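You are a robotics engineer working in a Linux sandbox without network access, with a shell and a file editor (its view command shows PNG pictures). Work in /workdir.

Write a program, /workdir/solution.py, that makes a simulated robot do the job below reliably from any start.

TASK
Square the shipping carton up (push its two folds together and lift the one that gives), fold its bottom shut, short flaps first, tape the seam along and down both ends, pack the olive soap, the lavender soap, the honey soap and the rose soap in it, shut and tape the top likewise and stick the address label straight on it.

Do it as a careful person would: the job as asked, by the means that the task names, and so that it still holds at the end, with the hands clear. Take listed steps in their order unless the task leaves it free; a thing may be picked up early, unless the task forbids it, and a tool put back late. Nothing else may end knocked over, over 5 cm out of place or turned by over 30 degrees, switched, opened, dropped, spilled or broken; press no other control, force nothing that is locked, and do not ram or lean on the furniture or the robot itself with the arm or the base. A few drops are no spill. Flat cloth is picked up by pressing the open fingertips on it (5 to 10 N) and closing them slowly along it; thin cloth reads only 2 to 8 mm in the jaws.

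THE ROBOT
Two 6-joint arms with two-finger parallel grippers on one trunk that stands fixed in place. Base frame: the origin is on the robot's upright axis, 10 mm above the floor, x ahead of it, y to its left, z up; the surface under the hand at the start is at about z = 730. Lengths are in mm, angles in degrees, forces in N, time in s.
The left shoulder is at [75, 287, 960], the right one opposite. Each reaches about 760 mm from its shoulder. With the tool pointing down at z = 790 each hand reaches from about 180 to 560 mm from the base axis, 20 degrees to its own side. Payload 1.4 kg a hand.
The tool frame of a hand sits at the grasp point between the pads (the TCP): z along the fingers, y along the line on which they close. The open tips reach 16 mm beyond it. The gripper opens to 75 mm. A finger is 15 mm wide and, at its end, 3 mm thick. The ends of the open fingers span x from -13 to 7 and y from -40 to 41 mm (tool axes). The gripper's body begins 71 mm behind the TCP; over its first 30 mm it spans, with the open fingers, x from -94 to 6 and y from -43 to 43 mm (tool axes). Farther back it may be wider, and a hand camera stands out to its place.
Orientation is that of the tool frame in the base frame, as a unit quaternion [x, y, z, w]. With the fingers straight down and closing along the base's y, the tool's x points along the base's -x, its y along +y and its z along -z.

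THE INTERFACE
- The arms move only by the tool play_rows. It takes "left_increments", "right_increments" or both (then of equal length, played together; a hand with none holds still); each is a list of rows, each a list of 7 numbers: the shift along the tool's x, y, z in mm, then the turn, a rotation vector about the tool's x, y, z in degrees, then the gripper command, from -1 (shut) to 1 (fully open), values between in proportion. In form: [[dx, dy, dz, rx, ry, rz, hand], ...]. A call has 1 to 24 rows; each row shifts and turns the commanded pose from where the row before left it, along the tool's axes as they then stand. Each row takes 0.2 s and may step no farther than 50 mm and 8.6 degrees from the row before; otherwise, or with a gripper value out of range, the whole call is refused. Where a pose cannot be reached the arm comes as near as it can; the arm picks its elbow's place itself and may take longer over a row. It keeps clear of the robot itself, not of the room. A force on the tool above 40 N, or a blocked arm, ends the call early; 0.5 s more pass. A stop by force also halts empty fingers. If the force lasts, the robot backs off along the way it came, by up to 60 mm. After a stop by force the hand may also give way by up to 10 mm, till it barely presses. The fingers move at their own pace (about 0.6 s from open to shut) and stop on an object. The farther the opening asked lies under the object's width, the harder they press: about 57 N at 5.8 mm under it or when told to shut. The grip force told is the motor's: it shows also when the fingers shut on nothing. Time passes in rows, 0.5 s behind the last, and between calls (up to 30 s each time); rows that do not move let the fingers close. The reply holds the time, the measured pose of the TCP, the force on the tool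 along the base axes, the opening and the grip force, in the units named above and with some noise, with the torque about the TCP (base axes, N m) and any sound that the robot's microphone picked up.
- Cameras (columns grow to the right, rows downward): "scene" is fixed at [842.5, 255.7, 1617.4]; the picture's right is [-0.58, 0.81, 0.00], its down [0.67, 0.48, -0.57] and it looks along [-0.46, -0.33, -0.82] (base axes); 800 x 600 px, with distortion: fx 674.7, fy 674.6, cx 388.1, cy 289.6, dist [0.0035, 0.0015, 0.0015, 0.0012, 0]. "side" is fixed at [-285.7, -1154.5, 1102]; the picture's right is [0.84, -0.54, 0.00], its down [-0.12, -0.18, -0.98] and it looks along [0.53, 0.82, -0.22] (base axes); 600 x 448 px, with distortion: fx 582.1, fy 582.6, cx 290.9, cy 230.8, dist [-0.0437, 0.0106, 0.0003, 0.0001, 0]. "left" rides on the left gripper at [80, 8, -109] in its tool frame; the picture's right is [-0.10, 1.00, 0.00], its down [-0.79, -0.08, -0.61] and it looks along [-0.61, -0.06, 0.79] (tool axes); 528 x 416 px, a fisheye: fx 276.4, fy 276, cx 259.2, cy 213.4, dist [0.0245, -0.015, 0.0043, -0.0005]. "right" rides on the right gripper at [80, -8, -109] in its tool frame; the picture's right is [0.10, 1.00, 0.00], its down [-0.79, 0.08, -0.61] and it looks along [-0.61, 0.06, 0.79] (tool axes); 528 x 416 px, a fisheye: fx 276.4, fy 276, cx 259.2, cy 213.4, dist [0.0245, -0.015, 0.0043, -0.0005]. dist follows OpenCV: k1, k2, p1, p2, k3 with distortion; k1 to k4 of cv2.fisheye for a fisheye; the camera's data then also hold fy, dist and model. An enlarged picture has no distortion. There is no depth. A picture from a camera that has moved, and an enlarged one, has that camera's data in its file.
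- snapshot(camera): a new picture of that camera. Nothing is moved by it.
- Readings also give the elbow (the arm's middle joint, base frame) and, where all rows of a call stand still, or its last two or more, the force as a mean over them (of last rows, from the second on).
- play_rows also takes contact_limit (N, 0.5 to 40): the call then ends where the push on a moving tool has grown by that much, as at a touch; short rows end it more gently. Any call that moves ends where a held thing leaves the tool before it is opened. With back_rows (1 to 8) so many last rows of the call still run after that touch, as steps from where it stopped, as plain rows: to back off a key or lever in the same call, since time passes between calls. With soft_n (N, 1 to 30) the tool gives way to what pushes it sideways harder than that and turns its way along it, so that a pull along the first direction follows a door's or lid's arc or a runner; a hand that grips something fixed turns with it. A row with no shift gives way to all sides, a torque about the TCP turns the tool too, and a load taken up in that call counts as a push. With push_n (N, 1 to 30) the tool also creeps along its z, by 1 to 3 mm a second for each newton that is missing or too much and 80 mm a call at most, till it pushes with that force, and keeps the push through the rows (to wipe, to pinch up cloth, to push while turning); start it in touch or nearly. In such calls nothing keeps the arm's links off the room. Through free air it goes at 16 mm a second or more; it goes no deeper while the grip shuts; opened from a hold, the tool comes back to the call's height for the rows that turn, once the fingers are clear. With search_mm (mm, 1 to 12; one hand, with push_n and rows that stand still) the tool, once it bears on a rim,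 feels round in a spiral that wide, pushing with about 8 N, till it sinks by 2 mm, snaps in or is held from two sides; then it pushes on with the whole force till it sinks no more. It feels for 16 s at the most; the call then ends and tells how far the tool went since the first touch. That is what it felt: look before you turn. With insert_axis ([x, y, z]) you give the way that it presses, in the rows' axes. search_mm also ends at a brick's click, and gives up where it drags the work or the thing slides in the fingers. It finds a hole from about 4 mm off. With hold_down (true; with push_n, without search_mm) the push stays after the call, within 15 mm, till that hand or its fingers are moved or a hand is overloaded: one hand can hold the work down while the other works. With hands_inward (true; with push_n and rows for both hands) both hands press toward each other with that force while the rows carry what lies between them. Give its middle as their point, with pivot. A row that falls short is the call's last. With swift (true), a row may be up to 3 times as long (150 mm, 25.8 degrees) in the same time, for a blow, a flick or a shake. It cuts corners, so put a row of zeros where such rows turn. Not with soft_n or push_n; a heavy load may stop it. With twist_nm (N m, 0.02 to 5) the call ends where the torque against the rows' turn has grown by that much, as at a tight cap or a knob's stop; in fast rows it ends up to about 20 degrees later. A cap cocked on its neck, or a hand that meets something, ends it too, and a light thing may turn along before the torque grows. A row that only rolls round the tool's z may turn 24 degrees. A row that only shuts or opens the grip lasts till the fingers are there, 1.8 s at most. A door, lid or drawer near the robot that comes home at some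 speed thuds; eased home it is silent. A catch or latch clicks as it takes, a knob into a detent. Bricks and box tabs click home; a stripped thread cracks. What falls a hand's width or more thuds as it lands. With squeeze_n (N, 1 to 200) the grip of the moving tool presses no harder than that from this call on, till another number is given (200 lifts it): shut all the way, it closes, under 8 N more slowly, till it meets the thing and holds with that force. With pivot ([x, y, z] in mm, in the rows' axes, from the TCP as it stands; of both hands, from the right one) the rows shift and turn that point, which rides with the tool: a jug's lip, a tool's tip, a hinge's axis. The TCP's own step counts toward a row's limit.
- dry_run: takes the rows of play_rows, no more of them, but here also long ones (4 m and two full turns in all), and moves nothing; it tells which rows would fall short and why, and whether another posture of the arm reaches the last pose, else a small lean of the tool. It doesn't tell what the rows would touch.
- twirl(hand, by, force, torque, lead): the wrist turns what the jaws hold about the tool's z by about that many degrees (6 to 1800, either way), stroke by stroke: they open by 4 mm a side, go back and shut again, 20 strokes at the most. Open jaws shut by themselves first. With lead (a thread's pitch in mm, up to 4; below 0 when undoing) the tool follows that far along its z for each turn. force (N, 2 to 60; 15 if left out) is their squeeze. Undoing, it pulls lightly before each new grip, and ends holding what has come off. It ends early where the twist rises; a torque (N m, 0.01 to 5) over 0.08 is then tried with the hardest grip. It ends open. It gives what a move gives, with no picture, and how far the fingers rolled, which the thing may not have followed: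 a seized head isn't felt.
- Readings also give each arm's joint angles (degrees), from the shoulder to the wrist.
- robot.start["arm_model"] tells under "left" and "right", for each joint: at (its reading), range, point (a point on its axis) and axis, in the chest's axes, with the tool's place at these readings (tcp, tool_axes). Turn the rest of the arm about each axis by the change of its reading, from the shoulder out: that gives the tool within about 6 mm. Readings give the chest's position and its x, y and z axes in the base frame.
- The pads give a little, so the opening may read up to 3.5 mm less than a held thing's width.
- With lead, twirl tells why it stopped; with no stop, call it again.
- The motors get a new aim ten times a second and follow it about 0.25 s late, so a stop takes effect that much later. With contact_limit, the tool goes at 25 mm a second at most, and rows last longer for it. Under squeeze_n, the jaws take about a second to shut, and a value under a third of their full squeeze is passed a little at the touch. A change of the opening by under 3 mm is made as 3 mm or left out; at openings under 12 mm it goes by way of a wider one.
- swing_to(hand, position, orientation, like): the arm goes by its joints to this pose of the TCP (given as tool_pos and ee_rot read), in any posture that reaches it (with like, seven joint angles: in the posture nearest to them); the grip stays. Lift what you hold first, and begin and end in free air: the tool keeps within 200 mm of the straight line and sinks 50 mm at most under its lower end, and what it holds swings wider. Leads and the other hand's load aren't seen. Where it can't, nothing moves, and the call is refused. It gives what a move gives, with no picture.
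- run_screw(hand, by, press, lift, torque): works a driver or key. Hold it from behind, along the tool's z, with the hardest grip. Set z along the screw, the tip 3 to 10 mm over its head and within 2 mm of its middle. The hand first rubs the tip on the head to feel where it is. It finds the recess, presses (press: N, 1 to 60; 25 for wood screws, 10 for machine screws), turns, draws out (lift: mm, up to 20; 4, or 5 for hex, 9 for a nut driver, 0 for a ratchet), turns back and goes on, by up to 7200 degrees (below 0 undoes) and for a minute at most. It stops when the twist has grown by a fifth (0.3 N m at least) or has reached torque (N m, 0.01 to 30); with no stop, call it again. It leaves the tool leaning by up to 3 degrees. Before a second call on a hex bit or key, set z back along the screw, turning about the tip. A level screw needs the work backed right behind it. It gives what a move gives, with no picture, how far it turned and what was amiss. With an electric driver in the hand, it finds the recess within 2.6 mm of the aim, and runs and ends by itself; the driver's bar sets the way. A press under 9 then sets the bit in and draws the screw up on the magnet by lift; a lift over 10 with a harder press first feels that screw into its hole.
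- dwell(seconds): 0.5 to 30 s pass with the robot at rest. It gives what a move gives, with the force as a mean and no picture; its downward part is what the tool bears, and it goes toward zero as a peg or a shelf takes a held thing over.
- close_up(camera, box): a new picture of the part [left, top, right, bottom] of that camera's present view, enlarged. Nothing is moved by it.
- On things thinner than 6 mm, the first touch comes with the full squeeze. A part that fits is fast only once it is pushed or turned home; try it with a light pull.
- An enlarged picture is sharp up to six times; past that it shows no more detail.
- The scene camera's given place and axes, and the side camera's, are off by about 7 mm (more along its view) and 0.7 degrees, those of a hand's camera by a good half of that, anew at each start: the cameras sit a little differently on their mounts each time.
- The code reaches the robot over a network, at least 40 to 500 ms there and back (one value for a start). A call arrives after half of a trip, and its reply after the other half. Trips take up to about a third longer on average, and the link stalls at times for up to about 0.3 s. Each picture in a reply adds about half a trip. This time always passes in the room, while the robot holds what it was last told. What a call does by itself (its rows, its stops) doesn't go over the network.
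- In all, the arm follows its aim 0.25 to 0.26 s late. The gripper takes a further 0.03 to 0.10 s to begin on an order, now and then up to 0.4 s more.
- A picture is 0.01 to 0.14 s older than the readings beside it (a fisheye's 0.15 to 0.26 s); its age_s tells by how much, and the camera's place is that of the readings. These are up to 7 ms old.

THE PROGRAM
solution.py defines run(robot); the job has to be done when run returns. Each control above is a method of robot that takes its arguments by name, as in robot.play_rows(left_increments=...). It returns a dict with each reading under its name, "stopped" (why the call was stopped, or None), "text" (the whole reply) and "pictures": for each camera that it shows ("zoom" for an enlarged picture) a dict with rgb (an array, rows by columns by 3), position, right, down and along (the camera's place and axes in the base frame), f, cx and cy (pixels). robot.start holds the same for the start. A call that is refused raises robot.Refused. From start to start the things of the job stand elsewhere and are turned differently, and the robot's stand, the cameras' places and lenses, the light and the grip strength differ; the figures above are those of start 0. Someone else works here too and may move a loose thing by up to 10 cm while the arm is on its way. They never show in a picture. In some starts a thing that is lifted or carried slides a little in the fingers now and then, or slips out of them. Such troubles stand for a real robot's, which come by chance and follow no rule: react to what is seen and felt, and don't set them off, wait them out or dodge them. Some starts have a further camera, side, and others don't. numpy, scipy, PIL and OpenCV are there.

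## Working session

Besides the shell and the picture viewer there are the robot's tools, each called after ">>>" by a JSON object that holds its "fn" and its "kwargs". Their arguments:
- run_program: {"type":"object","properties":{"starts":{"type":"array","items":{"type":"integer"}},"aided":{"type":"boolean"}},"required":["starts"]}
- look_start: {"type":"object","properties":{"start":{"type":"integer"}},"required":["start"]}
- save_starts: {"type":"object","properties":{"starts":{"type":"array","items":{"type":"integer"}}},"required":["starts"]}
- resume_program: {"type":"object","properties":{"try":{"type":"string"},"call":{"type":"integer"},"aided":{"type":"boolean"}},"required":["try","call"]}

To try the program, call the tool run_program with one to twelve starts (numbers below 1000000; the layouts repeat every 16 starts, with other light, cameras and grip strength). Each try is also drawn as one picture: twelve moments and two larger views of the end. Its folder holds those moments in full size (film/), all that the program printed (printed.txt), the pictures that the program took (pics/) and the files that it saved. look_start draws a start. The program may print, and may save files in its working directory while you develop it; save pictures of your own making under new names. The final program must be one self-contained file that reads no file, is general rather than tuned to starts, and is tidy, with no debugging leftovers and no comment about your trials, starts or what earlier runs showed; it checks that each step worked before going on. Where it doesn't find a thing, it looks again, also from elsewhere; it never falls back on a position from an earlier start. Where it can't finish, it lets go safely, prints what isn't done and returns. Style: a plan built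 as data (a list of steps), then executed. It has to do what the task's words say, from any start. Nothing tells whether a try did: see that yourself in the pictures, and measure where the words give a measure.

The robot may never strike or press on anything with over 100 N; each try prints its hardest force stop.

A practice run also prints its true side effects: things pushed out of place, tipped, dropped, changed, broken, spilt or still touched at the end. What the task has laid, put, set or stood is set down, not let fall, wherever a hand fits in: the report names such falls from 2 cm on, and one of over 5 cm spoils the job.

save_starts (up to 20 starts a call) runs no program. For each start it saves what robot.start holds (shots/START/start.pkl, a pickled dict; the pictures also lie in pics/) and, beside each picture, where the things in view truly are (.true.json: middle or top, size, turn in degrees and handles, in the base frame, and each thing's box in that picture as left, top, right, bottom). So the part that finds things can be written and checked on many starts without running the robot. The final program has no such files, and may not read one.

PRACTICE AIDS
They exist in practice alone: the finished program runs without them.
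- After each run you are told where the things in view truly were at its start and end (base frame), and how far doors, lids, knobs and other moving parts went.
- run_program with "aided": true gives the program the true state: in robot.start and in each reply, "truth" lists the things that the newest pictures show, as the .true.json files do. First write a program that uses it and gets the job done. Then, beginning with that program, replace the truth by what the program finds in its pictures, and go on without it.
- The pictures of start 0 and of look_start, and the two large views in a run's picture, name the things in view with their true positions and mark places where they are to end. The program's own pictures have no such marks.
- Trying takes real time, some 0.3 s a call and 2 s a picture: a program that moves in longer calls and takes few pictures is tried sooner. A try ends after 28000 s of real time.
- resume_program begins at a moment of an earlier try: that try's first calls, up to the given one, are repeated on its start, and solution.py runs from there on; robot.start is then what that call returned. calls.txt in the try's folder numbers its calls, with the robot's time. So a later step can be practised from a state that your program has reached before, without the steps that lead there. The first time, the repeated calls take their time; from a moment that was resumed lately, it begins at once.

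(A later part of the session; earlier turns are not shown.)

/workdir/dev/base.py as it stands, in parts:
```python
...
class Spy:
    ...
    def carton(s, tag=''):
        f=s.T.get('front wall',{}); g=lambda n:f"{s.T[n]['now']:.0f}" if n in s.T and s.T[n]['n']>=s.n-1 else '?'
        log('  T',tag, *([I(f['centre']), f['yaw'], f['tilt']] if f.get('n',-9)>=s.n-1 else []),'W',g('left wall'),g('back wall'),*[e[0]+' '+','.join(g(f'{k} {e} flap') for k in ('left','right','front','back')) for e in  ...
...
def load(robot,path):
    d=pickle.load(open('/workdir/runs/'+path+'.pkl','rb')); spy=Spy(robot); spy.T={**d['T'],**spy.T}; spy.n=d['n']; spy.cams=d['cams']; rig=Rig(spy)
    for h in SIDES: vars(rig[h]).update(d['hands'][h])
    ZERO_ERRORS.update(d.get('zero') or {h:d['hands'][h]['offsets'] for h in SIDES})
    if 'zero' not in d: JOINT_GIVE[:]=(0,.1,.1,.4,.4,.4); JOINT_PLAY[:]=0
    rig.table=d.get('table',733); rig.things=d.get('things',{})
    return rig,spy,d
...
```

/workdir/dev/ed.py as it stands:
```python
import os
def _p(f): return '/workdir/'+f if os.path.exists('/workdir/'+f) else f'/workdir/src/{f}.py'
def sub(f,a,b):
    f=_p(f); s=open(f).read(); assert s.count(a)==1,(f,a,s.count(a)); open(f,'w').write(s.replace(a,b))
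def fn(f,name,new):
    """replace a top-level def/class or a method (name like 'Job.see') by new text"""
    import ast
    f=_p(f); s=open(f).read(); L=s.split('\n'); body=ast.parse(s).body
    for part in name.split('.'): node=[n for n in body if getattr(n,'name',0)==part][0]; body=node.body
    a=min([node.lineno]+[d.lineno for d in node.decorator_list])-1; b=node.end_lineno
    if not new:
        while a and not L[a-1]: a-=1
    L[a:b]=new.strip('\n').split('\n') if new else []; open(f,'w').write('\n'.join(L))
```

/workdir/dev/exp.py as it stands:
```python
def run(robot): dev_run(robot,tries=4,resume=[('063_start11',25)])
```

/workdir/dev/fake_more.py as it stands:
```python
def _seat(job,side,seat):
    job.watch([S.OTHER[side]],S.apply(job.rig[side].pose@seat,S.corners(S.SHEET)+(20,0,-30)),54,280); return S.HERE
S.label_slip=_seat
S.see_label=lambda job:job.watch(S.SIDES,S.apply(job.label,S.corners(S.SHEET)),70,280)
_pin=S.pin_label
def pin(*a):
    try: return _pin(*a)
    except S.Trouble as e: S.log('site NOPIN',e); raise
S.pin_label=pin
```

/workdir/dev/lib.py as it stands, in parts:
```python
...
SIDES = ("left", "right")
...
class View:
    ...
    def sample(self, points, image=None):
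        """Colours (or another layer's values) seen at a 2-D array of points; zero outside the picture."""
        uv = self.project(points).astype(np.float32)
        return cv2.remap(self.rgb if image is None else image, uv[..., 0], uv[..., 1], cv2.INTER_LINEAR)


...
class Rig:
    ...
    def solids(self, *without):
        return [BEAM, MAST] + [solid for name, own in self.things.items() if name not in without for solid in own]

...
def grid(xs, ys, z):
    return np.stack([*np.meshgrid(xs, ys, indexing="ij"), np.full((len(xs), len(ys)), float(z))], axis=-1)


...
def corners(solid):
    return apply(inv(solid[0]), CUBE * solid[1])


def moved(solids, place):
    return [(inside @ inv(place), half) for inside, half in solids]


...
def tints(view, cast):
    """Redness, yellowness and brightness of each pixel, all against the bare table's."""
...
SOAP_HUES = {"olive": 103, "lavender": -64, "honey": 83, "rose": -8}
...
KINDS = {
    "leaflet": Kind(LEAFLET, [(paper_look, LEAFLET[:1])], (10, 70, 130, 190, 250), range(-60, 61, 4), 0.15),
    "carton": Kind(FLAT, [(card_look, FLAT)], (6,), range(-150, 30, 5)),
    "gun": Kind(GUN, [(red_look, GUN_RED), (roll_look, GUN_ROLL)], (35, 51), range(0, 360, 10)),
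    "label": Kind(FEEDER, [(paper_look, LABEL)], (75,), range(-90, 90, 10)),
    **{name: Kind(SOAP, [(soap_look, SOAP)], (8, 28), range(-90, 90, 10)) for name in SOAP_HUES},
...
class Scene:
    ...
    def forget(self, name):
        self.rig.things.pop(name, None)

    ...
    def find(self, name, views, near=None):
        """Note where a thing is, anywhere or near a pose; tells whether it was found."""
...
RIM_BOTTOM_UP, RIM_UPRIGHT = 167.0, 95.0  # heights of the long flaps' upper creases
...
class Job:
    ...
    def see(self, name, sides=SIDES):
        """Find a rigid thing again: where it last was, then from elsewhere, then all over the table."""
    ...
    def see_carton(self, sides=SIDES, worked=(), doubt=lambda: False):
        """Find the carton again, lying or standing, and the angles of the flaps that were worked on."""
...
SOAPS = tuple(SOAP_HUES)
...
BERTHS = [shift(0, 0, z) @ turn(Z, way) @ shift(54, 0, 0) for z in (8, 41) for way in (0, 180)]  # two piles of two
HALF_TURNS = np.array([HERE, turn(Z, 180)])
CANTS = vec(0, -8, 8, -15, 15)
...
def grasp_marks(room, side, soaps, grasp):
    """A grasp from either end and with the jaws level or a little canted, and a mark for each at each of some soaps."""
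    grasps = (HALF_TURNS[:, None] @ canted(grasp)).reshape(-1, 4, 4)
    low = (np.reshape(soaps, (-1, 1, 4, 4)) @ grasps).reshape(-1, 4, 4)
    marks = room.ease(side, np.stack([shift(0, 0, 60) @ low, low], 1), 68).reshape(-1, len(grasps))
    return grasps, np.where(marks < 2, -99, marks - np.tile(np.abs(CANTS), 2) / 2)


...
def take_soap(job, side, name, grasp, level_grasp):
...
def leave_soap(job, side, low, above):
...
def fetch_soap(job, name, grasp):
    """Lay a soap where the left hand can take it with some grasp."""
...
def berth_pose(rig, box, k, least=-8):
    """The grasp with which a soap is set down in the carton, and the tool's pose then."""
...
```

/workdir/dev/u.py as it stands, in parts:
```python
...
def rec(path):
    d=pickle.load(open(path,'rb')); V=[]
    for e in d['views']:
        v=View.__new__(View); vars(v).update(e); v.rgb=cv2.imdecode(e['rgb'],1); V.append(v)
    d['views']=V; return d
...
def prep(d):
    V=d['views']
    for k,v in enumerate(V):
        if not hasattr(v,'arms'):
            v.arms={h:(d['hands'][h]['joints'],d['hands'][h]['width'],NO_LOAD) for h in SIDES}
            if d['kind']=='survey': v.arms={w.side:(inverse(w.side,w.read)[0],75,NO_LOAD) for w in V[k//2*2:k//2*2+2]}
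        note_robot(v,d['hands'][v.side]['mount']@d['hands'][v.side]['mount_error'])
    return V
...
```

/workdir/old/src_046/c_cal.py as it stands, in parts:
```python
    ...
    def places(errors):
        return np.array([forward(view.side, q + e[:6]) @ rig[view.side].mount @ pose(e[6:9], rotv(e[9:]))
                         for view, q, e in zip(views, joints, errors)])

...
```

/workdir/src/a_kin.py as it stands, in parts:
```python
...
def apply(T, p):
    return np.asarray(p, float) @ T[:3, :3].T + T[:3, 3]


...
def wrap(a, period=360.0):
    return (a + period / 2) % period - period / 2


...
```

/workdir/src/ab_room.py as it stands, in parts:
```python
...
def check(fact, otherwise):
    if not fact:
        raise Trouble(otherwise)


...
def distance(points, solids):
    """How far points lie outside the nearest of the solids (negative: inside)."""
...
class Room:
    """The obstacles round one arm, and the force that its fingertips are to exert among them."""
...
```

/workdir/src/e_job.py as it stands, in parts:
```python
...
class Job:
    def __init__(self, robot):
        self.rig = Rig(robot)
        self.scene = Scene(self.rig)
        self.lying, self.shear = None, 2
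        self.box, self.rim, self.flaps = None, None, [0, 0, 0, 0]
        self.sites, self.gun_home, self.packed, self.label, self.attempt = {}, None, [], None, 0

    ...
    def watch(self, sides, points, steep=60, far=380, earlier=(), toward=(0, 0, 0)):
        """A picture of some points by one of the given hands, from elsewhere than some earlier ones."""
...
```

```bash
cd /workdir && cat src/b_rig.py src/k_site.py; cat dev/fake.py dev/fakes.sh
```

```text
# ---------------------------------------------------------------- the robot

FELL_SHORT = r"(left|right) hand out of reach.*?row (\d+).*?short by ([\d.]+) mm and ([\d.]+) degrees"


def camera_pose(picture):
    R = np.column_stack([picture["right"], picture["down"], picture["along"]])
    return pose(picture["position"], Rotation.from_matrix(R).as_matrix())


class View:
    """A picture together with the place and lens of its camera."""

    def __init__(self, picture, place):
        self.rgb = np.ascontiguousarray(picture["rgb"])
        self.place = place
        self.focal = vec(picture["f"], picture.get("fy", picture["f"]))
        self.centre = vec(picture["cx"], picture["cy"])
        self.fisheye = picture.get("model") == "fisheye"
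        self.dist = picture.get("dist")

    def stretch(self, t):
        k = self.dist
        return 1 + t**2 * (k[0] + t**2 * (k[1] + t**2 * (k[2] + t**2 * k[3])))

    def project(self, points):
        p = apply(inv(self.place), points)
        if self.fisheye:
            r = np.maximum(np.hypot(p[..., 0], p[..., 1]), 1e-9)
            t = np.minimum(np.arctan2(r, p[..., 2]), 1.7)
            scale = t * self.stretch(t) / r
        else:
            scale = 1 / np.maximum(p[..., 2], 1.0)
        return p[..., :2] * scale[..., None] * self.focal + self.centre

    def own_rays(self, pixels):
        a = (np.asarray(pixels, float) - self.centre) / self.focal
        r = np.maximum(np.linalg.norm(a, axis=-1, keepdims=True), 1e-9)
        t = np.arctan(r)
        if self.fisheye:
            for _ in range(8):
                t = r / self.stretch(t)
        return np.concatenate([a / r * np.sin(t), np.cos(t)], axis=-1)

    def rays(self, pixels):
        return self.own_rays(pixels) @ self.place[:3, :3].T

    def on_level(self, pixels, z):
        d = self.rays(pixels)
        return self.place[:3, 3] + d * (z - self.place[2, 3]) / np.minimum(d[..., 2:], -1e-3)

    def sample(self, points, image=None):
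        """Colours (or another layer's values) seen at a 2-D array of points; zero outside the picture."""
        uv = self.project(points).astype(np.float32)
        return cv2.remap(self.rgb if image is None else image, uv[..., 0], uv[..., 1], cv2.INTER_LINEAR)


class Hand:
    """One arm: what it was last told, and how its true pose differs from the motors' readings."""

    def __init__(self, side, reading):
        self.side = side
        ZERO_ERRORS[side] = np.zeros(6)
        self.mount = None
        self.mount_error = self.base_error = np.eye(4)
        self.note(reading)
        self.aim, self.astray = self.read, False
        self.pressing_at = None
        self.opening = self.width
        self.release()

    def take(self, name, held, weight, middle, balls):
        """Note a thing in the fingers: its pose in the tool's axes, and its weight, middle and bulk in its own."""
        self.holds, self.held = name, held
        self.burden = (weight * Z, apply(held, middle))
        self.load = np.c_[apply(held, balls[:, :3]), balls[:, 3]]

    def release(self):
        self.take(None, np.eye(4), 0, TIP, NO_LOAD)

    def note(self, reading):
        side = self.side
        self.joints = joints_read(side, reading)
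        self.read = forward(side, self.joints)
        self.read[:3, 3] = reading[side + "_tool_pos"]
        self.force = vec(*reading.get(side + "_mean force", reading[side + "_wrist_force"]))
        self.moment = vec(*reading[side + "_moment"])
        self.width = reading[side + "_gripper_width"]

    def row(self, A, B):
        step = inv(A) @ B
        return [float(v) for v in (*step[:3, 3], *logr(step[:3, :3]), np.clip(self.opening / 37.5 - 1, -1, 1))]

    def to_true(self, T):
        q = inverse(self.side, T)[0]
        return self.base_error @ forward(self.side, q + ZERO_ERRORS[self.side] + sag(self.side, q))

    def to_read(self, T):
        q = inverse(self.side, inv(self.base_error) @ T)[0] - ZERO_ERRORS[self.side]
        return forward(self.side, np.clip(q - sag(self.side, q), JOINT_LOW - 1, JOINT_HIGH + 1))

    @property
    def pose(self):
        return self.to_true(self.read)

    @property
    def goal(self):
        return self.to_true(self.aim) if self.pressing_at is None else self.pressing_at


class Rig:
    """Moves the hands through true poses, round what is known to stand on the table, and takes pictures."""

    def __init__(self, robot):
        self.robot = robot
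        self.hands = {side: Hand(side, robot.start) for side in SIDES}
        self.reply = robot.start
        self.table = 740.0
        self.things = {}

    def __getitem__(self, side):
        return self.hands[side]

    def note(self, reply):
        self.reply = reply
        for hand in self.hands.values():
            hand.note(reply)

    def solids(self, *without):
        return [BEAM, MAST] + [solid for name, own in self.things.items() if name not in without for solid in own]

    def room(self, side, *without, more=()):
        """What one hand has to keep clear of: the table, the things on it and the other arm."""
        other = self[OTHER[side]]
        return Room(self.table, self.solids(*without) + list(more), bulk(other.side, other.joints, other.load))

    def move(self, paths, speed=150.0, spin=40.0, push=None, **options):
        """Take each hand through its poses (mm and degrees a second), exerting the forces in push on the way.

        Tells whether it ended at a touch that was asked for; any other stop is a trouble."""
        hands, ahead = [self[side] for side in paths], []
        for hand in hands:
            path = np.reshape(paths[hand.side], (-1, 4, 4))
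            hand.pressing_at = path[-1]
            forces, at = (push or {}).get(hand.side, (np.zeros(3), TIP))
            ahead.append([hand.to_read(lean(hand.side, T, [(F, at), hand.burden]))
                          for T, F in zip(path, np.broadcast_to(forces, (len(path), 3)))])
        ahead = [[own[min(k, len(own) - 1)] for own in ahead] for k in range(max(map(len, ahead)))]
        stuck = 0
        while ahead:
            aims = [[hand.aim for hand in hands]]
            for target in ahead:
                legs = list(zip(aims[-1], target))
                spans = np.array([apart(*leg) for leg in legs]) / (0.2 * min(speed, 240), 0.2 * min(spin, 42))
                n = max(1, math.ceil(spans.max() - 1e-6))
                aims += [[blend(*leg, (i + 1) / n) for leg in legs] for i in range(n)]
            done, short = self.play(hands, aims[:25], options)
            if self.reply["stopped"]:
                check("contact_limit" in options, self.reply["stopped"])
                return True
            ahead = aims[done + 1:]
            if short:
                ahead, stuck = ahead[2:] or ahead[-1:], stuck + 1
                check(stuck < 7, "an arm cannot follow its way")
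        return False

    def play(self, hands, aims, options):
        """One call. Tells how many rows were played, and whether the last of them fell short."""
        parts = list(zip(*aims))
        rows = {hand.side + "_increments": [hand.row(A, B) for A, B in zip(part, part[1:])] for hand, part in zip(hands, parts)}
        self.note(self.robot.play_rows(**rows, **options))
        short = {side: rest for side, *rest in re.findall(FELL_SHORT, self.reply["text"])}
        done = max((int(row) for row, *_ in short.values()), default=len(aims) - 1)
        for hand, part in zip(hands, parts):
            hand.aim = part[done]
            if self.reply["stopped"]:
                hand.aim = self.nearest(part, hand.read) if "contact_limit" in options else hand.read
                hand.pressing_at = None
            elif hand.side in short:
                missing = vec(*short[hand.side][1:]).sum() / (sum(apart(part[done - 1], part[done])) + 1e-6)
                hand.aim, hand.astray = blend(part[done], part[done - 1], min(missing, 1)), True
        return done, bool(short)

    @staticmethod
    def nearest(part, T):
        between = [blend(A, B, s) for A, B in zip(part, part[1:]) for s in np.linspace(0, 1, 12)]
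        return min(between, key=lambda A: sum(apart(A, T)))

    def swing(self, goals, **options):
        """Go through the poses by the joints."""
        stages = {side: inverse(side, np.array([self[side].goal, *np.reshape(T, (-1, 4, 4))]))[0]
                  for side, T in goals.items()}
        paths = {side: [] for side in goals}
        for k in range(min(map(len, stages.values())) - 1):
            n, worst = 1, 1.0
            while worst >= 1:
                n = math.ceil(n * worst)
                legs = {side: forward(side, np.linspace(q[k], q[k + 1], n + 1)) for side, q in stages.items()}
                worst = max((vec(*apart(A, B)) / (45, 8)).max() for leg in legs.values() for A, B in zip(leg, leg[1:]))
            for side, leg in legs.items():
                paths[side] += list(leg[1:])
        return self.move(paths, **{"speed": 240, "spin": 42, **options})

    def travel(self, side, T, *without):
        """Go to a pose in free air by a way that is clear."""
        hand = self[side]
        self.swing({side: self.room(side, *without).route(side, hand.goal, T, max(hand.opening, hand.width), hand.load)})
        if hand.astray:
            check(apart(hand.pose, T)[0] < 40, f"the {side} hand has not got where it should")
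            with suppress(self.robot.Refused):
                self.note(self.robot.swing_to(hand=side, position=hand.aim[:3, 3].tolist(), like=joints_told(side, hand.joints),
                                              orientation=Rotation.from_matrix(hand.aim[:3, :3]).as_quat().tolist()))
                hand.astray = False

    def feel_table(self, side, T):
        """Lower a hand that is over a pose in which it should just touch; tells how much higher it does."""
        hand = self[side]
        for _ in range(4):
            touched = self.move({side: shift(0, 0, -14) @ T}, speed=20, contact_limit=4)
            if not touched or hand.pose[2, 3] < T[2, 3] + 6:
                break
        return hand.pose[2, 3] - T[2, 3]

    def ease_off(self, *sides):
        self.move({side: self[side].goal for side in sides}, speed=80)

    def grip(self, openings, squeeze=200):
        for side, opening in openings.items():
            self[side].opening = opening
        rows = {side + "_increments": [self[side].row(np.eye(4), np.eye(4))] * 2 for side in openings}
        self.note(self.robot.play_rows(**rows, squeeze_n=squeeze))

    def rest(self, seconds=0.5):
        self.note(self.robot.dwell(seconds=seconds))

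    def look(self, side, box=None):
        if box is None:
            picture = self.robot.snapshot(camera=side)["pictures"][side]
        else:
            picture = self.robot.close_up(camera=side, box=[int(v) for v in box])["pictures"]["zoom"]
        hand = self[side]
        read = camera_pose(picture) @ inv(hand.mount)
        view = View(picture, hand.to_true(read) @ hand.mount @ hand.mount_error)
        view.side, view.read = side, read
        view.arms = {own.side: (own.joints, own.width, own.load) for own in self.hands.values()}
        return view


# ---------------------------------------------------------------- where to work

WOBBLES = ((0, 0, 0), (7, 7, 3), (-7, -7, 3), (7, -7, -3), (-7, 7, -3))


def sites(rig, xs, ys, yaws):
    return np.array([pose((x, y, rig.table), rotv(Z * yaw)) for x, y, yaw in product(xs, ys, yaws)])


def yaws_of(poses):
    return np.degrees(np.arctan2(poses[:, 1, 0], poses[:, 0, 0]))


def space(rig, poses, body):
    """How far a body stays from the things that are not to be moved."""
    return distance(carried(poses, body), rig.solids("carton", *SOAPS)).min(-1)


def wanting(value, least, plenty):
    """A penalty that is nothing where there is plenty, and huge under the least."""
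    return 6 * step(value, plenty, least) + 100 * (value < least) + np.maximum(0, least - value)


def first_workable(poses, dislike, rehearse, what):
    """The least disliked pose at and round which a rehearsal goes through; those near one that fails are tried later."""
    best = (0, None)
    for _ in range(30):
        k, passed = dislike.argmin(), 0
        with suppress(Trouble):
            for wobble in WOBBLES:
                rehearse(slid(poses[k], wobble))
                passed += 1
        best = max(best, (passed * (1 if dislike[k] < 100 else 0.1), k), key=lambda tried: tried[0])
        if passed == len(WOBBLES):
            break
        away = np.linalg.norm((poses - poses[k])[:, :2] * (100, 100, 0, 1), axis=(1, 2))
        dislike = dislike + 1000 * (away < 1) + 2 * step(away, 60, 0)
    check(best[0], f"there is no room to {what}")
    log('  site', what.split()[0], I(poses[best[1]][:2, 3]), round(heading(poses[best[1]][:3, 0])), 'd', round(dislike[best[1]] % 1000), *[best[0]] * (best[0] < 5))
    return poses[best[1]]


def work_site(job):
    rig = job.rig
    boxes = sites(rig, range(400, 521, 10), range(-300, 41, 20), range(-64, -45, 3))
    taping = np.minimum(*(stroke_marks(rig, boxes @ shift(0, 0, rim + 4), SOAPS) for rim in (RIM_BOTTOM_UP, RIM_UPRIGHT)))
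    dislike = (wanting(space(rig, boxes, BOX_BODY), 18, 50) + wanting(taping, 1, 18)
               + wanting(job.scene.inland(carried(boxes, BOX_BODY)).min(1), -15, 25)
               + np.abs(yaws_of(boxes) + 53) / 3 + np.linalg.norm(boxes[:, :2, 3] - (425, -150), axis=1) / 30)

    def rehearse(box):
        clasp_ways(rig, *shove_way(box, box), SOAPS)
        for rim in (RIM_BOTTOM_UP, RIM_UPRIGHT):
            wedge_way(rig, box, rim, SOAPS)
            brace_way(rig, box @ shift(0, 0, rim + 4), GUN_GRASP, SOAPS)
        for rim, k in product((RIM_BOTTOM_UP, RIM_UPRIGHT), range(4)):
            ramp_way(rig, box, rim, k, SOAPS)

    return first_workable(boxes, dislike, rehearse, "shut the carton")


def turning_site(job):
    rig, work = job.rig, job.sites["work"]
    boxes = sites(rig, range(350, 501, 15), range(-290, 81, 25), (-94, -86, -78, -70, -62))
    dislike = (wanting(space(rig, boxes, ROLL_ROOM), 18, 45) + wanting(job.scene.inland(carried(boxes, BOX_BODY)).min(1), -15, 15)
               + np.abs(yaws_of(boxes) + 82) / 6 + np.linalg.norm((boxes - work)[:, :2, 3], axis=1) / 30)

    def rehearse(box):
        rehearse_turn(job, box, SOAPS)
        clasp_ways(rig, *shove_way(work, box), SOAPS)

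    return first_workable(boxes, dislike, rehearse, "turn the carton over")


def packing_site(job):
    rig, work, rolled = job.rig, job.sites["work"], job.sites["turn"] @ ROLLED
    boxes = sites(rig, range(320, 481, 15), range(-140, 101, 20), range(-146, -113, 8))
    reach = inverse("left", boxes[:, None, None] @ PACK_POSES[:2, np.abs(PACKINGS[:, 1]) == 12])[1].max(2).min(1)
    across = np.array([wrap(heading(box[:3, 3] - ARM_BASE["left"]) - heading(box[:3, 1])) for box in boxes])
    ways = np.array([[blend(box, end, s) for end in (work, rolled) for s in (0.25, 0.5, 0.75)] for box in boxes])
    dislike = (wanting(space(rig, boxes, BOX_BODY), 15, 45) + wanting(space(rig, ways, BOX_BODY).min(1), 5, 25)
               + wanting(job.scene.inland(carried(boxes, BOX_BODY)).min(1), -60, 10) + wanting(reach, 2, 15)
               + wanting(-np.abs(across), -14, -5) + np.linalg.norm((boxes - work)[:, :2, 3], axis=1) / 40)

    def rehearse(box):
        for k in range(4):
            berth_pose(rig, box, k, 4)
        for start, end in ((rolled, box), (box, work)):
            pinch_way(job, tow_stops(start, end), RIM_UPRIGHT, without=SOAPS)

    return first_workable(boxes, dislike, rehearse, "pack the carton")


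def squaring_site(job):
    rig, flat = job.rig, job.lying
    poses = np.concatenate([[flat], sites(rig, range(320, 501, 15), range(-280, 81, 20), range(-104, -63, 8))])
    room = Room(rig.table, rig.solids("carton", *SOAPS))
    marks = [(room.ease(side, (poses[:, None, None] @ ways[:, judged]).reshape(len(poses) * len(ways), -1, 4, 4), opening)
              .reshape(len(poses), -1) - leaning_dislike(ways)).max(1)
             for side, ways, judged, opening in (("left", HOLD_WAYS, [0, 2], 0), ("right", LIFT_WAYS, [0, 2, 10, 13, 17], 75))]
    rising = apply(shift(-110) @ turn(Y, -140), lattice((0, -121, 0), (150, 121, 0), 30))
    dislike = (wanting(np.minimum(space(rig, poses, FLAT_BODY), space(rig, poses, rising)), 12, 40)
               + wanting(job.scene.inland(carried(poses, TUBE_BODY)).min(1), -10, 15) + 2 * wanting(np.min(marks, axis=0), 3, 20)
               + np.abs(yaws_of(poses) + 88) / 8 + np.linalg.norm((poses - flat)[:, :2, 3], axis=1) / 80)
    dislike += 2 * wanting(carried(poses, [(0, -121, 0)])[:, 0, 0], 262, 300) + wanting(-poses[:, 1, 3] + job.scene["label"][1, 3], -80, 100)
    ways = np.array([[dragged(flat, T, s) for s in (0.35, 0.7)] for T in poses])
    dislike += 15 * step(space(rig, ways, FLAT_BODY[::2]).min(1), 15, -15)
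    dislike[0] -= 4

    def rehearse(lying):
        room.choose("left", lying @ HOLD_WAYS, "the fold")
        room.choose("right", lying @ LIFT_WAYS, "the fold", 75)
        stand_way(job, lying, TUBE_HALF, SOAPS)

    return first_workable(poses, dislike, rehearse, "square the carton")


def choose_sites(job):
    job.sites["work"] = work_site(job)
    job.sites["turn"] = turning_site(job)
    job.sites["pack"] = packing_site(job)
    job.sites["square"] = squaring_site(job)


def make_room(job):
    """Move the soaps that lie where the carton or the hands have to go, or out of the left hand's reach."""
    scene, work, turning, square = job.scene, job.sites["work"], job.sites["turn"], job.sites["square"]
    zones = [block(blend(work, turning, s), (-134, -99, 0), (134, 99, 50)) for s in (0, 0.5)]
    zones += [block(turning, (-140, -120, 0), (140, 130, 50)), block(job.sites["pack"], (-160, -110, 0), (160, 110, 50))]
    if job.box is None:
        zones += [block(square, (-170, -55, 0), (320, 55, 50)), block(square, (-132, -135, 0), (132, 150, 50))]
        zones += [block(dragged(job.lying, square, s), (-111 - 18 * s, -121 - 18 * s, 0), (261 + 18 * s, 121 + 18 * s, 50))
                  for s in (0.33, 0.67, 1)]
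    slack = 0
    for _ in range(12):
        handy = {name: [within_reach(job, side, name) for side in SIDES] for name in SOAPS}
        amiss = [name for name in SOAPS if not handy[name][0] or distance(apply(scene[name], SOAP_OUTLINE), zones).min() < -slack]
        if not amiss:
            return
        name = max(amiss, key=lambda name: (any(handy[name]), not handy[name][0]))
        job.see(name)
        if not within_reach(job, "left", name):
            fetch_soap(job, name, soap_grasp(-30))
            continue
        spots = free_spots(job, name, zones, slack)
        crowding = (np.linalg.norm(spots[:, None, :2, 3] - spots[:, :2, 3], axis=-1) < 100).sum(1) / max(len(spots), 1)
        way = shift_way(job, name, spots, np.minimum(distance(spots[:, :3, 3], zones), 110) / 15 - np.linspace(0, 3, len(spots))
                        + np.clip(left_marks(job, name, spots, PACK_GRASP), 0, 15) - 8 * (len(amiss) - 1) * crowding)
        if way:
            shift_soap(job, name, *way)
        else:
            slack += 8
    raise Trouble("a soap is still in the way")


def look_round(job):
    """Calibrate the arms on the table's things, and find them all."""
    rig, scene = job.rig, job.scene
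    views, disagreement = survey(rig)
    check(disagreement < 0.6, "the pictures of the table do not agree")
    record(job, 'survey', views)
    find_all(job, views)


def find_all(job, views):
    rig, scene = job.rig, job.scene
    for view in views:
        note_robot(view, rig[view.side].mount @ rig[view.side].mount_error)
    scene.find_table(views)
    missing = [name for name in KINDS if name not in scene.places and not scene.find(name, views)]
    if missing:
        views += [job.watch(SIDES, [(450, y, rig.table)], 66, 420) for y in (250, 0, -250, -500)]
    for name in missing:
        check(scene.find(name, views), f"the {name} is not to be seen")
    alike = ("honey", "olive")
    for name, place in zip(alike, sorted((scene[name] for name in alike), key=lambda place: soap_hue(views, place))):
        scene.note(name, place)
    job.note_tube(scene["carton"], 2)
"""offline dry run of the whole PLAN on cached scenes: perfect tracking, no pictures. usage: fake.py layout [first last]"""
import os,sys,pickle,time; os.environ['OFFLINE']='1'; os.environ['OMP_NUM_THREADS']=os.environ['OPENBLAS_NUM_THREADS']='1'; os.chdir('/tmp'); sys.path.insert(0,'/workdir')
import solution as S, numpy as np
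class Fake:
    class Refused(Exception): pass
    def __init__(s,d):
        s.T={h:d['hands'][h]['aim'].copy() for h in S.SIDES}; s.w={h:d['hands'][h]['width'] for h in S.SIDES}; s.t=0; s.start=s.r()
    def r(s):
        o=dict(stopped=None,text='time_s',pictures={},time_s=s.t)
        for h in S.SIDES:
            o.update({h+'_joint angles':S.joints_told(h,S.inverse(h,s.T[h])[0]),h+'_tool_pos':s.T[h][:3,3].copy(),h+'_wrist_force':[0,0,0],h+'_moment':[0,0,0],h+'_gripper_width':s.w[h]})
        return o
    def play_rows(s,**k):
        for h in S.SIDES:
            for r in k.get(h+'_increments',[]):
                assert np.linalg.norm(r[:3])<=50 and np.linalg.norm(r[3:6])<=8.6
                s.T[h]=s.T[h]@S.pose(r[:3],S.rotv(r[3:6])); s.w[h]=round((r[6]+1)*37.5,1); n=len(k[h+'_increments'])
        s.t+=.2*n+.8; return s.r()
    def dwell(s,seconds): s.t+=seconds+.3; return s.r()
real=S.check
S.check=lambda f,m:real(f or not m.startswith(('no ','there is no','the right hand cannot')),m)
S.Job.look=lambda *a,**k:None; S.Scene.find=lambda *a:True; S.Scene.layers=lambda *a:None; S.fit_tube=lambda v,l,a,b:(a,b,1,0); S.fit_box=lambda v,l,b,r,a,s,w:(b,a,s,1,0)
S.log_carton=S.see_held_gun=S.log_roller=lambda *a:None; S.taped_share=lambda *a:1; S.Rig.feel_table=lambda *a:0
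exec(open('/workdir/dev/fake_more.py').read())
out=[]; S.log=lambda *a:out.append(' '.join(map(str,a)).strip()) if str(a[0]).strip().startswith(tuple(os.environ.get('SHOW','site').split(','))) else None
d=pickle.load(open(f'/workdir/dev/scenes/{sys.argv[1]}.pkl','rb')); f=Fake(d); job=S.Job(S.Spy(f)); rig=job.rig; rig.table=d['table']; S.ZERO_ERRORS.update(d['zero'])
for h in S.SIDES: rig[h].mount=d['hands'][h]['mount']
for n,P in d['places'].items(): job.scene.note(n,P,S.WALLS if n=='walls' else None)
job.scene.corner=d['places']['walls']; job.note_tube(job.scene['carton'],2); t0=time.time()
for k,(what,do,*args) in list(enumerate(S.PLAN))[1:int(sys.argv[2]) if sys.argv[2:] else 99]:
    try: do(job,*args)
    except S.Trouble as e:
        import traceback; job.F={f.f_code.co_name:dict(f.f_locals) for f,_ in traceback.walk_tb(e.__traceback__)}; out.append(f'FAIL #{k} {what}: {e} @'+'>'.join(x.name for x in traceback.extract_tb(e.__traceback__)[1:])); break
print(f'L{sys.argv[1]} robot {f.t:.0f}s cpu {time.time()-t0:.0f}s','|'.join(out).replace(' the carton ',' ').replace('site ','').replace('dislike ',''))
#!/bin/bash
cd /workdir; L=${1:-$(ls dev/scenes | sed 's/.pkl//' | sort -n)}; echo $L | tr ' ' '\n' | xargs -P2 -I{} sh -c "python3 dev/fake.py {} $2 2>&1 | tail -5"
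```

```bash
cd /workdir && grep -n "^def \|^class " src/a_kin.py src/ab_room.py | head -60 && sed -n '/^def wrap/,/^$/p;/^def grid/,/^$/p;/^def distance/,/^$/p' src/a_kin.py src/ab_room.py && python3 - <<'E'
import sys; sys.path.insert(0,'dev')
from ed import *
fn('i_soap','pack','''def colour_inside(job, name, view):
    """The area between the carton's walls that shows a soap's own colour."""
    points = apply(job.box, grid(range(-100, 101, 4), range(-64, 65, 4), 60))
    red, yellow = (view.sample(points, tint) * view.sample(points, view.clear) for tint in view.tints[:2])
    alike = np.abs(wrap(np.degrees(np.arctan2(yellow, red)) - SOAP_HUES[name])) < 15
    return 16 * (alike & (np.hypot(red, yellow) > 0.15)).sum()


def note_packed(job):
    """A soap that left the hand over the carton counts as packed if it shows in there, or else nowhere on the table."""
    view = job.see_carton(["left"])[-1]
    for name in SOAPS:
        if name in job.packed or distance(job.scene[name][:3, 3], job.rig.things["carton"]) > 30:
            continue
        if colour_inside(job, name, view) < 1200:
            with suppress(Trouble):
                job.see(name)
                continue
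        job.scene.forget(name)
        job.packed.append(name)


def pack(job, count):
    """Pack the next soap: the first on the list, unless that one could not be taken."""
    rig, scene = job.rig, job.scene
    if job.attempt:
        note_packed(job)
    if len(job.packed) >= count:
        return
    left = [name for name in SOAPS if name not in job.packed]
    name = left[max(0, job.attempt - 2) % len(left)]
    job.see(name)
    room = Room(rig.table, rig.solids(name))
    grasp, low = berth_pose(rig, job.box, len(job.packed))
    if grasp_marks(room, "left", scene[name], grasp)[1].max() < 3:
        fetch_soap(job, name, grasp)
    grasps, marks = grasp_marks(room, "left", scene[name], grasp)
    check(marks.max() > -50, f"no hand can take the {name} soap")
    take_soap(job, "left", name, grasps[marks.argmax()], grasp)
    leave_soap(job, "left", low, rig.table + 220 - low[2, 3])
    scene.places[name] = job.box
    note_packed(job)
    check(name in job.packed, f"the {name} soap is not in the carton")
''')
E
cat dev/mk.sh; sed -n 1,25p dev/u.py
```

```text
src/a_kin.py:17:def vec(*a):
src/a_kin.py:21:def unit(v):
src/a_kin.py:26:def rotv(v):
src/a_kin.py:31:def logr(R):
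src/a_kin.py:35:def pose(p=(0, 0, 0), R=None):
src/a_kin.py:43:def shift(x=0.0, y=0.0, z=0.0):
src/a_kin.py:47:def turn(axis, angle, about=(0, 0, 0)):
src/a_kin.py:52:def inv(T):
src/a_kin.py:56:def apply(T, p):
src/a_kin.py:60:def axes(z, y):
src/a_kin.py:67:def blend(A, B, s):
src/a_kin.py:72:def apart(A, B):
src/a_kin.py:77:def wrap(a, period=360.0):
src/a_kin.py:81:def heading(v):
src/a_kin.py:85:def sn(angle):
src/a_kin.py:89:def cs(angle):
src/a_kin.py:93:def level(angle):
src/a_kin.py:97:def down(yaw=0.0):
src/a_kin.py:104:def touching(p, R, own=TIP):
src/a_kin.py:117:def from_base(side, poses):
src/a_kin.py:121:def joints_read(side, reading):
src/a_kin.py:127:def joints_told(side, q):
src/a_kin.py:132:def hinge(axis, angles):
src/a_kin.py:139:def chain(side, q):
src/a_kin.py:152:def forward(side, q):
src/a_kin.py:156:def inverse(side, T):
src/a_kin.py:183:def sag(side, q):
src/a_kin.py:197:def leaned(side, q, loads):
src/a_kin.py:205:def lean(side, T, loads):
src/ab_room.py:5:class Trouble(Exception):
src/ab_room.py:9:def check(fact, otherwise):
src/ab_room.py:14:def block(place, low, high):
src/ab_room.py:40:def fingertips(normal, slope=15):
src/ab_room.py:49:def placed(side, q, own):
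src/ab_room.py:57:def bulk(side, q, load=NO_LOAD):
src/ab_room.py:61:def sweep(side, poses, load=NO_LOAD):
src/ab_room.py:66:def hidden(eyes, points, balls):
src/ab_room.py:76:def distance(points, solids):
src/ab_room.py:85:def off_body(points, radii):
src/ab_room.py:90:def lattice(low, high, gap=45):
src/ab_room.py:94:def carried(poses, points):
src/ab_room.py:100:class Room:
def wrap(a, period=360.0):
    return (a + period / 2) % period - period / 2

def distance(points, solids):
    """How far points lie outside the nearest of the solids (negative: inside)."""
    least = np.full(np.shape(points)[:-1], 999.0)
    for inside, half in solids:
        d = np.abs(apply(inside, points)) - half
        least = np.minimum(least, np.linalg.norm(np.maximum(d, 0), axis=-1) + np.minimum(d.max(-1), 0))
    return least

#!/bin/bash
cd /workdir; cat $(LC_ALL=C ls src/*.py) dev/base.py dev/stand.py "$@" > solution.py; python3 -m py_compile solution.py; cat $(LC_ALL=C ls src/*.py) > dev/lib.py
import sys,os; sys.path.insert(0,'/workdir/dev')
from lib import *
import pickle,glob
np.set_printoptions(precision=1,suppress=True,linewidth=200)
def views(path):
    out=[]
    for d in pickle.load(open(path,'rb')):
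        v=View.__new__(View); vars(v).update(d); out.append(v)
    return out
def plan_view(v,F,xr,yr,z,res=0.5,grid=20):
    xs=np.arange(xr[0],xr[1],res); ys=np.arange(yr[1],yr[0],-res)
    G=np.stack([*np.meshgrid(xs,ys),np.full((len(ys),len(xs)),float(z))],-1)
    im=v.sample(apply(F,G))[...,::-1].copy(); o=im.copy()
    if grid:
        for x in range(int(np.ceil(xr[0]/grid))*grid,xr[1],grid):
            u=int(round((x-xr[0])/res)); cv2.line(o,(u,0),(u,9999),(0,255,0) if x else (0,255,255)); cv2.putText(im,str(x),(u+1,10),0,.33,(255,255,255))
        for y in range(int(np.ceil(yr[0]/grid))*grid,yr[1],grid):
            u=int(round((yr[1]-y)/res)); cv2.line(o,(0,u),(9999,u),(0,255,0) if y else (0,255,255)); cv2.putText(im,str(y),(1,u-1),0,.33,(255,255,255))
    return cv2.addWeighted(im,.75,o,.25,0)
def why(side,P,solids,opening=0,other=None,load=NO_LOAD):
    q,m=inverse(side,np.array(P)); print('q',q,'margin',m)
    print('solids',[Room(0,[s]).clearance(side,q,opening,load).round() for s in solids], 'other',Room(0,[],other).clearance(side,q,opening,load).round())
def rec(path):
    d=pickle.load(open(path,'rb')); V=[]
    for e in d['views']:
```

```bash
cd /workdir && dev/mk.sh dev/exp.py && cat > dev/t14.py <<'E'
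from u import *
import types
for run in sorted(glob.glob('/workdir/runs/06[2-9]_start*')+glob.glob('/workdir/runs/0[7-9]?_start*')):
    seen=set(); out=[]
    for p in sorted(glob.glob(f'{run}/rec*carton.pkl')):
        d=pickle.load(open(p,'rb')); st=d['state']; n=len(st['packed'])
        if n in seen or st['rim']!=RIM_UPRIGHT: continue
        d=rec(p); seen.add(n); v=prep(d)[0]; v.tints=tints(v,st['scene']['casts'][v.side]); job=types.SimpleNamespace(box=d['got'][0])
        out.append(f"{n}:"+','.join(str(int(colour_inside(job,s,v))) for s in SOAPS))
    if len(out)>1: print(run[-11:],*out)
E
cd dev && python3 t14.py
```

```text
062_start11 0:0,0,0,0 1:2976,0,1424,0 2:1296,2608,2464,48 3:592,2624,4208,0 4:432,560,3152,3344
065_start50 0:0,0,0,0 1:2784,0,976,0 2:1280,2512,2272,128 3:288,2560,3952,96 4:48,80,3184,3312
065_start62 0:0,0,0,0 1:2976,0,848,0 2:2720,2688,2000,0 3:720,2752,3888,0 4:704,544,3248,3120
065_start63 0:0,0,0,0 1:2736,0,1024,16 2:2304,2592,2048,0 3:32,2544,4112,16 4:0,0,3648,3024
```

```bash
cd /workdir && python3 - <<'E'
import sys; sys.path.insert(0,'dev')
from ed import *
fn('i_soap','colour_inside','''def colour_inside(job, name, view):
    """The area between the carton's walls that is more like one soap in colour than like the others or the card."""
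    points = apply(job.box, grid(range(-100, 101, 4), range(-64, 65, 4), 60))
    seen = np.stack([view.sample(points, tint) * view.sample(points, view.clear) for tint in view.tints[:2]], -1)
    return 16 * (np.linalg.norm(seen[..., None, :] - TINTS_INSIDE, axis=-1).argmin(-1) == SOAPS.index(name)).sum()
''')
sub('i_soap','HALF_TURNS = ','TINTS_INSIDE = np.array([(-0.06, 0.4), (0.13, -0.3), (0.16, 0.58), (0.29, -0.03), (0.18, 0.25), (0.33, 0.38), (0, 0)])\nHALF_TURNS = ')
fn('i_soap','note_packed','''def note_packed(job):
    """The soap that was last in the hand counts as packed if it shows in the carton, or else nowhere on the table."""
    name = job.handled
    if name and (colour_inside(job, name, job.see_carton(["left"])[-1]) > 1300 or not job.seek(name)):
        job.scene.forget(name)
        job.packed.append(name)
    job.handled = None
''')
sub('i_soap','''    if job.attempt:
        note_packed(job)
    if len''','''    note_packed(job)
    if len''')
sub('i_soap','''    leave_soap(job, "left", low, rig.table + 220 - low[2, 3])
    scene.places[name] = job.box
''','''    job.handled = name
    leave_soap(job, "left", low, rig.table + 220 - low[2, 3])
''')
sub('e_job','''        self.sites, self.gun_home, self.packed, self.label, self.attempt = {}, None, [], None, 0''','''        self.sites, self.gun_home, self.label, self.attempt = {}, None, None, 0
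        self.packed, self.handled = [], None''')
fn('e_job','Job.see','''    def seek(self, name, sides=SIDES):
        """Find a rigid thing again: where it last was, then from elsewhere, then all over the table."""
        scene, views = self.scene, []
        points = np.vstack([corners(solid) for solid in moved(KINDS[name].solids, scene[name])])
        for far in (330, 400):
            views.append(self.watch(sides, points, 68, far, views))
            if scene.find(name, views, scene[name]):
                return True
        views += [self.watch(SIDES, [(450, y, self.rig.table)], 66, 420) for y in (250, 0, -250, -500)]
        return scene.find(name, views)

    def see(self, name, sides=SIDES):
        check(self.seek(name, sides), f"the {name} is not to be seen")
''')
E
echo "S.colour_inside=lambda *a:9999" >> dev/fake_more.py; dev/mk.sh dev/exp.py; sed -n '/def seek/,/def hover/p' src/e_job.py; cd dev && python3 t14.py
```

```text
    def seek(self, name, sides=SIDES):
        """Find a rigid thing again: where it last was, then from elsewhere, then all over the table."""
        scene, views = self.scene, []
        points = np.vstack([corners(solid) for solid in moved(KINDS[name].solids, scene[name])])
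        for far in (330, 400):
            views.append(self.watch(sides, points, 68, far, views))
            if scene.find(name, views, scene[name]):
                return True
        views += [self.watch(SIDES, [(450, y, self.rig.table)], 66, 420) for y in (250, 0, -250, -500)]
        return scene.find(name, views)

    def see(self, name, sides=SIDES):
        check(self.seek(name, sides), f"the {name} is not to be seen")

    def hover(self, side, name, grasp, opening):
062_start11 0:0,0,0,0 1:2896,0,1216,0 2:1488,2688,1200,480 3:704,2704,3424,64 4:496,592,3568,3744
065_start50 0:0,0,0,0 1:2960,0,352,0 2:1392,2672,1376,368 3:480,2624,3648,208 4:32,144,3744,4016
065_start62 0:0,0,0,0 1:2864,0,0,0 2:2672,2688,240,16 3:816,2768,3376,16 4:752,592,3312,3424
065_start63 0:0,0,0,0 1:2944,0,160,240 2:2336,2688,720,160 3:320,2560,3568,96 4:32,0,3872,3744
```

```bash
cd /workdir && sed -i 's/\[-1\]) > 1300 or/[-1]) > 1800 or/' src/i_soap.py && dev/mk.sh dev/exp.py && SHOW=FAIL,"site NOPIN" timeout 570 dev/fakes.sh "0 4 7 8 9 10 12 1 3 5 6 13" | cut -c1-220
```

```text
L4 robot 923s cpu 29s 
L0 robot 912s cpu 31s 
L7 robot 945s cpu 31s 
L8 robot 954s cpu 30s 
L9 robot 934s cpu 29s 
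L10 robot 908s cpu 30s 
L1 robot 1011s cpu 31s 
L12 robot 952s cpu 35s 
L3 robot 986s cpu 30s 
L5 robot 1079s cpu 34s NOPIN the left hand has no clear way to the label
L6 robot 996s cpu 33s 
L13 robot 957s cpu 36s NOPIN the left hand has no clear way to the label
```

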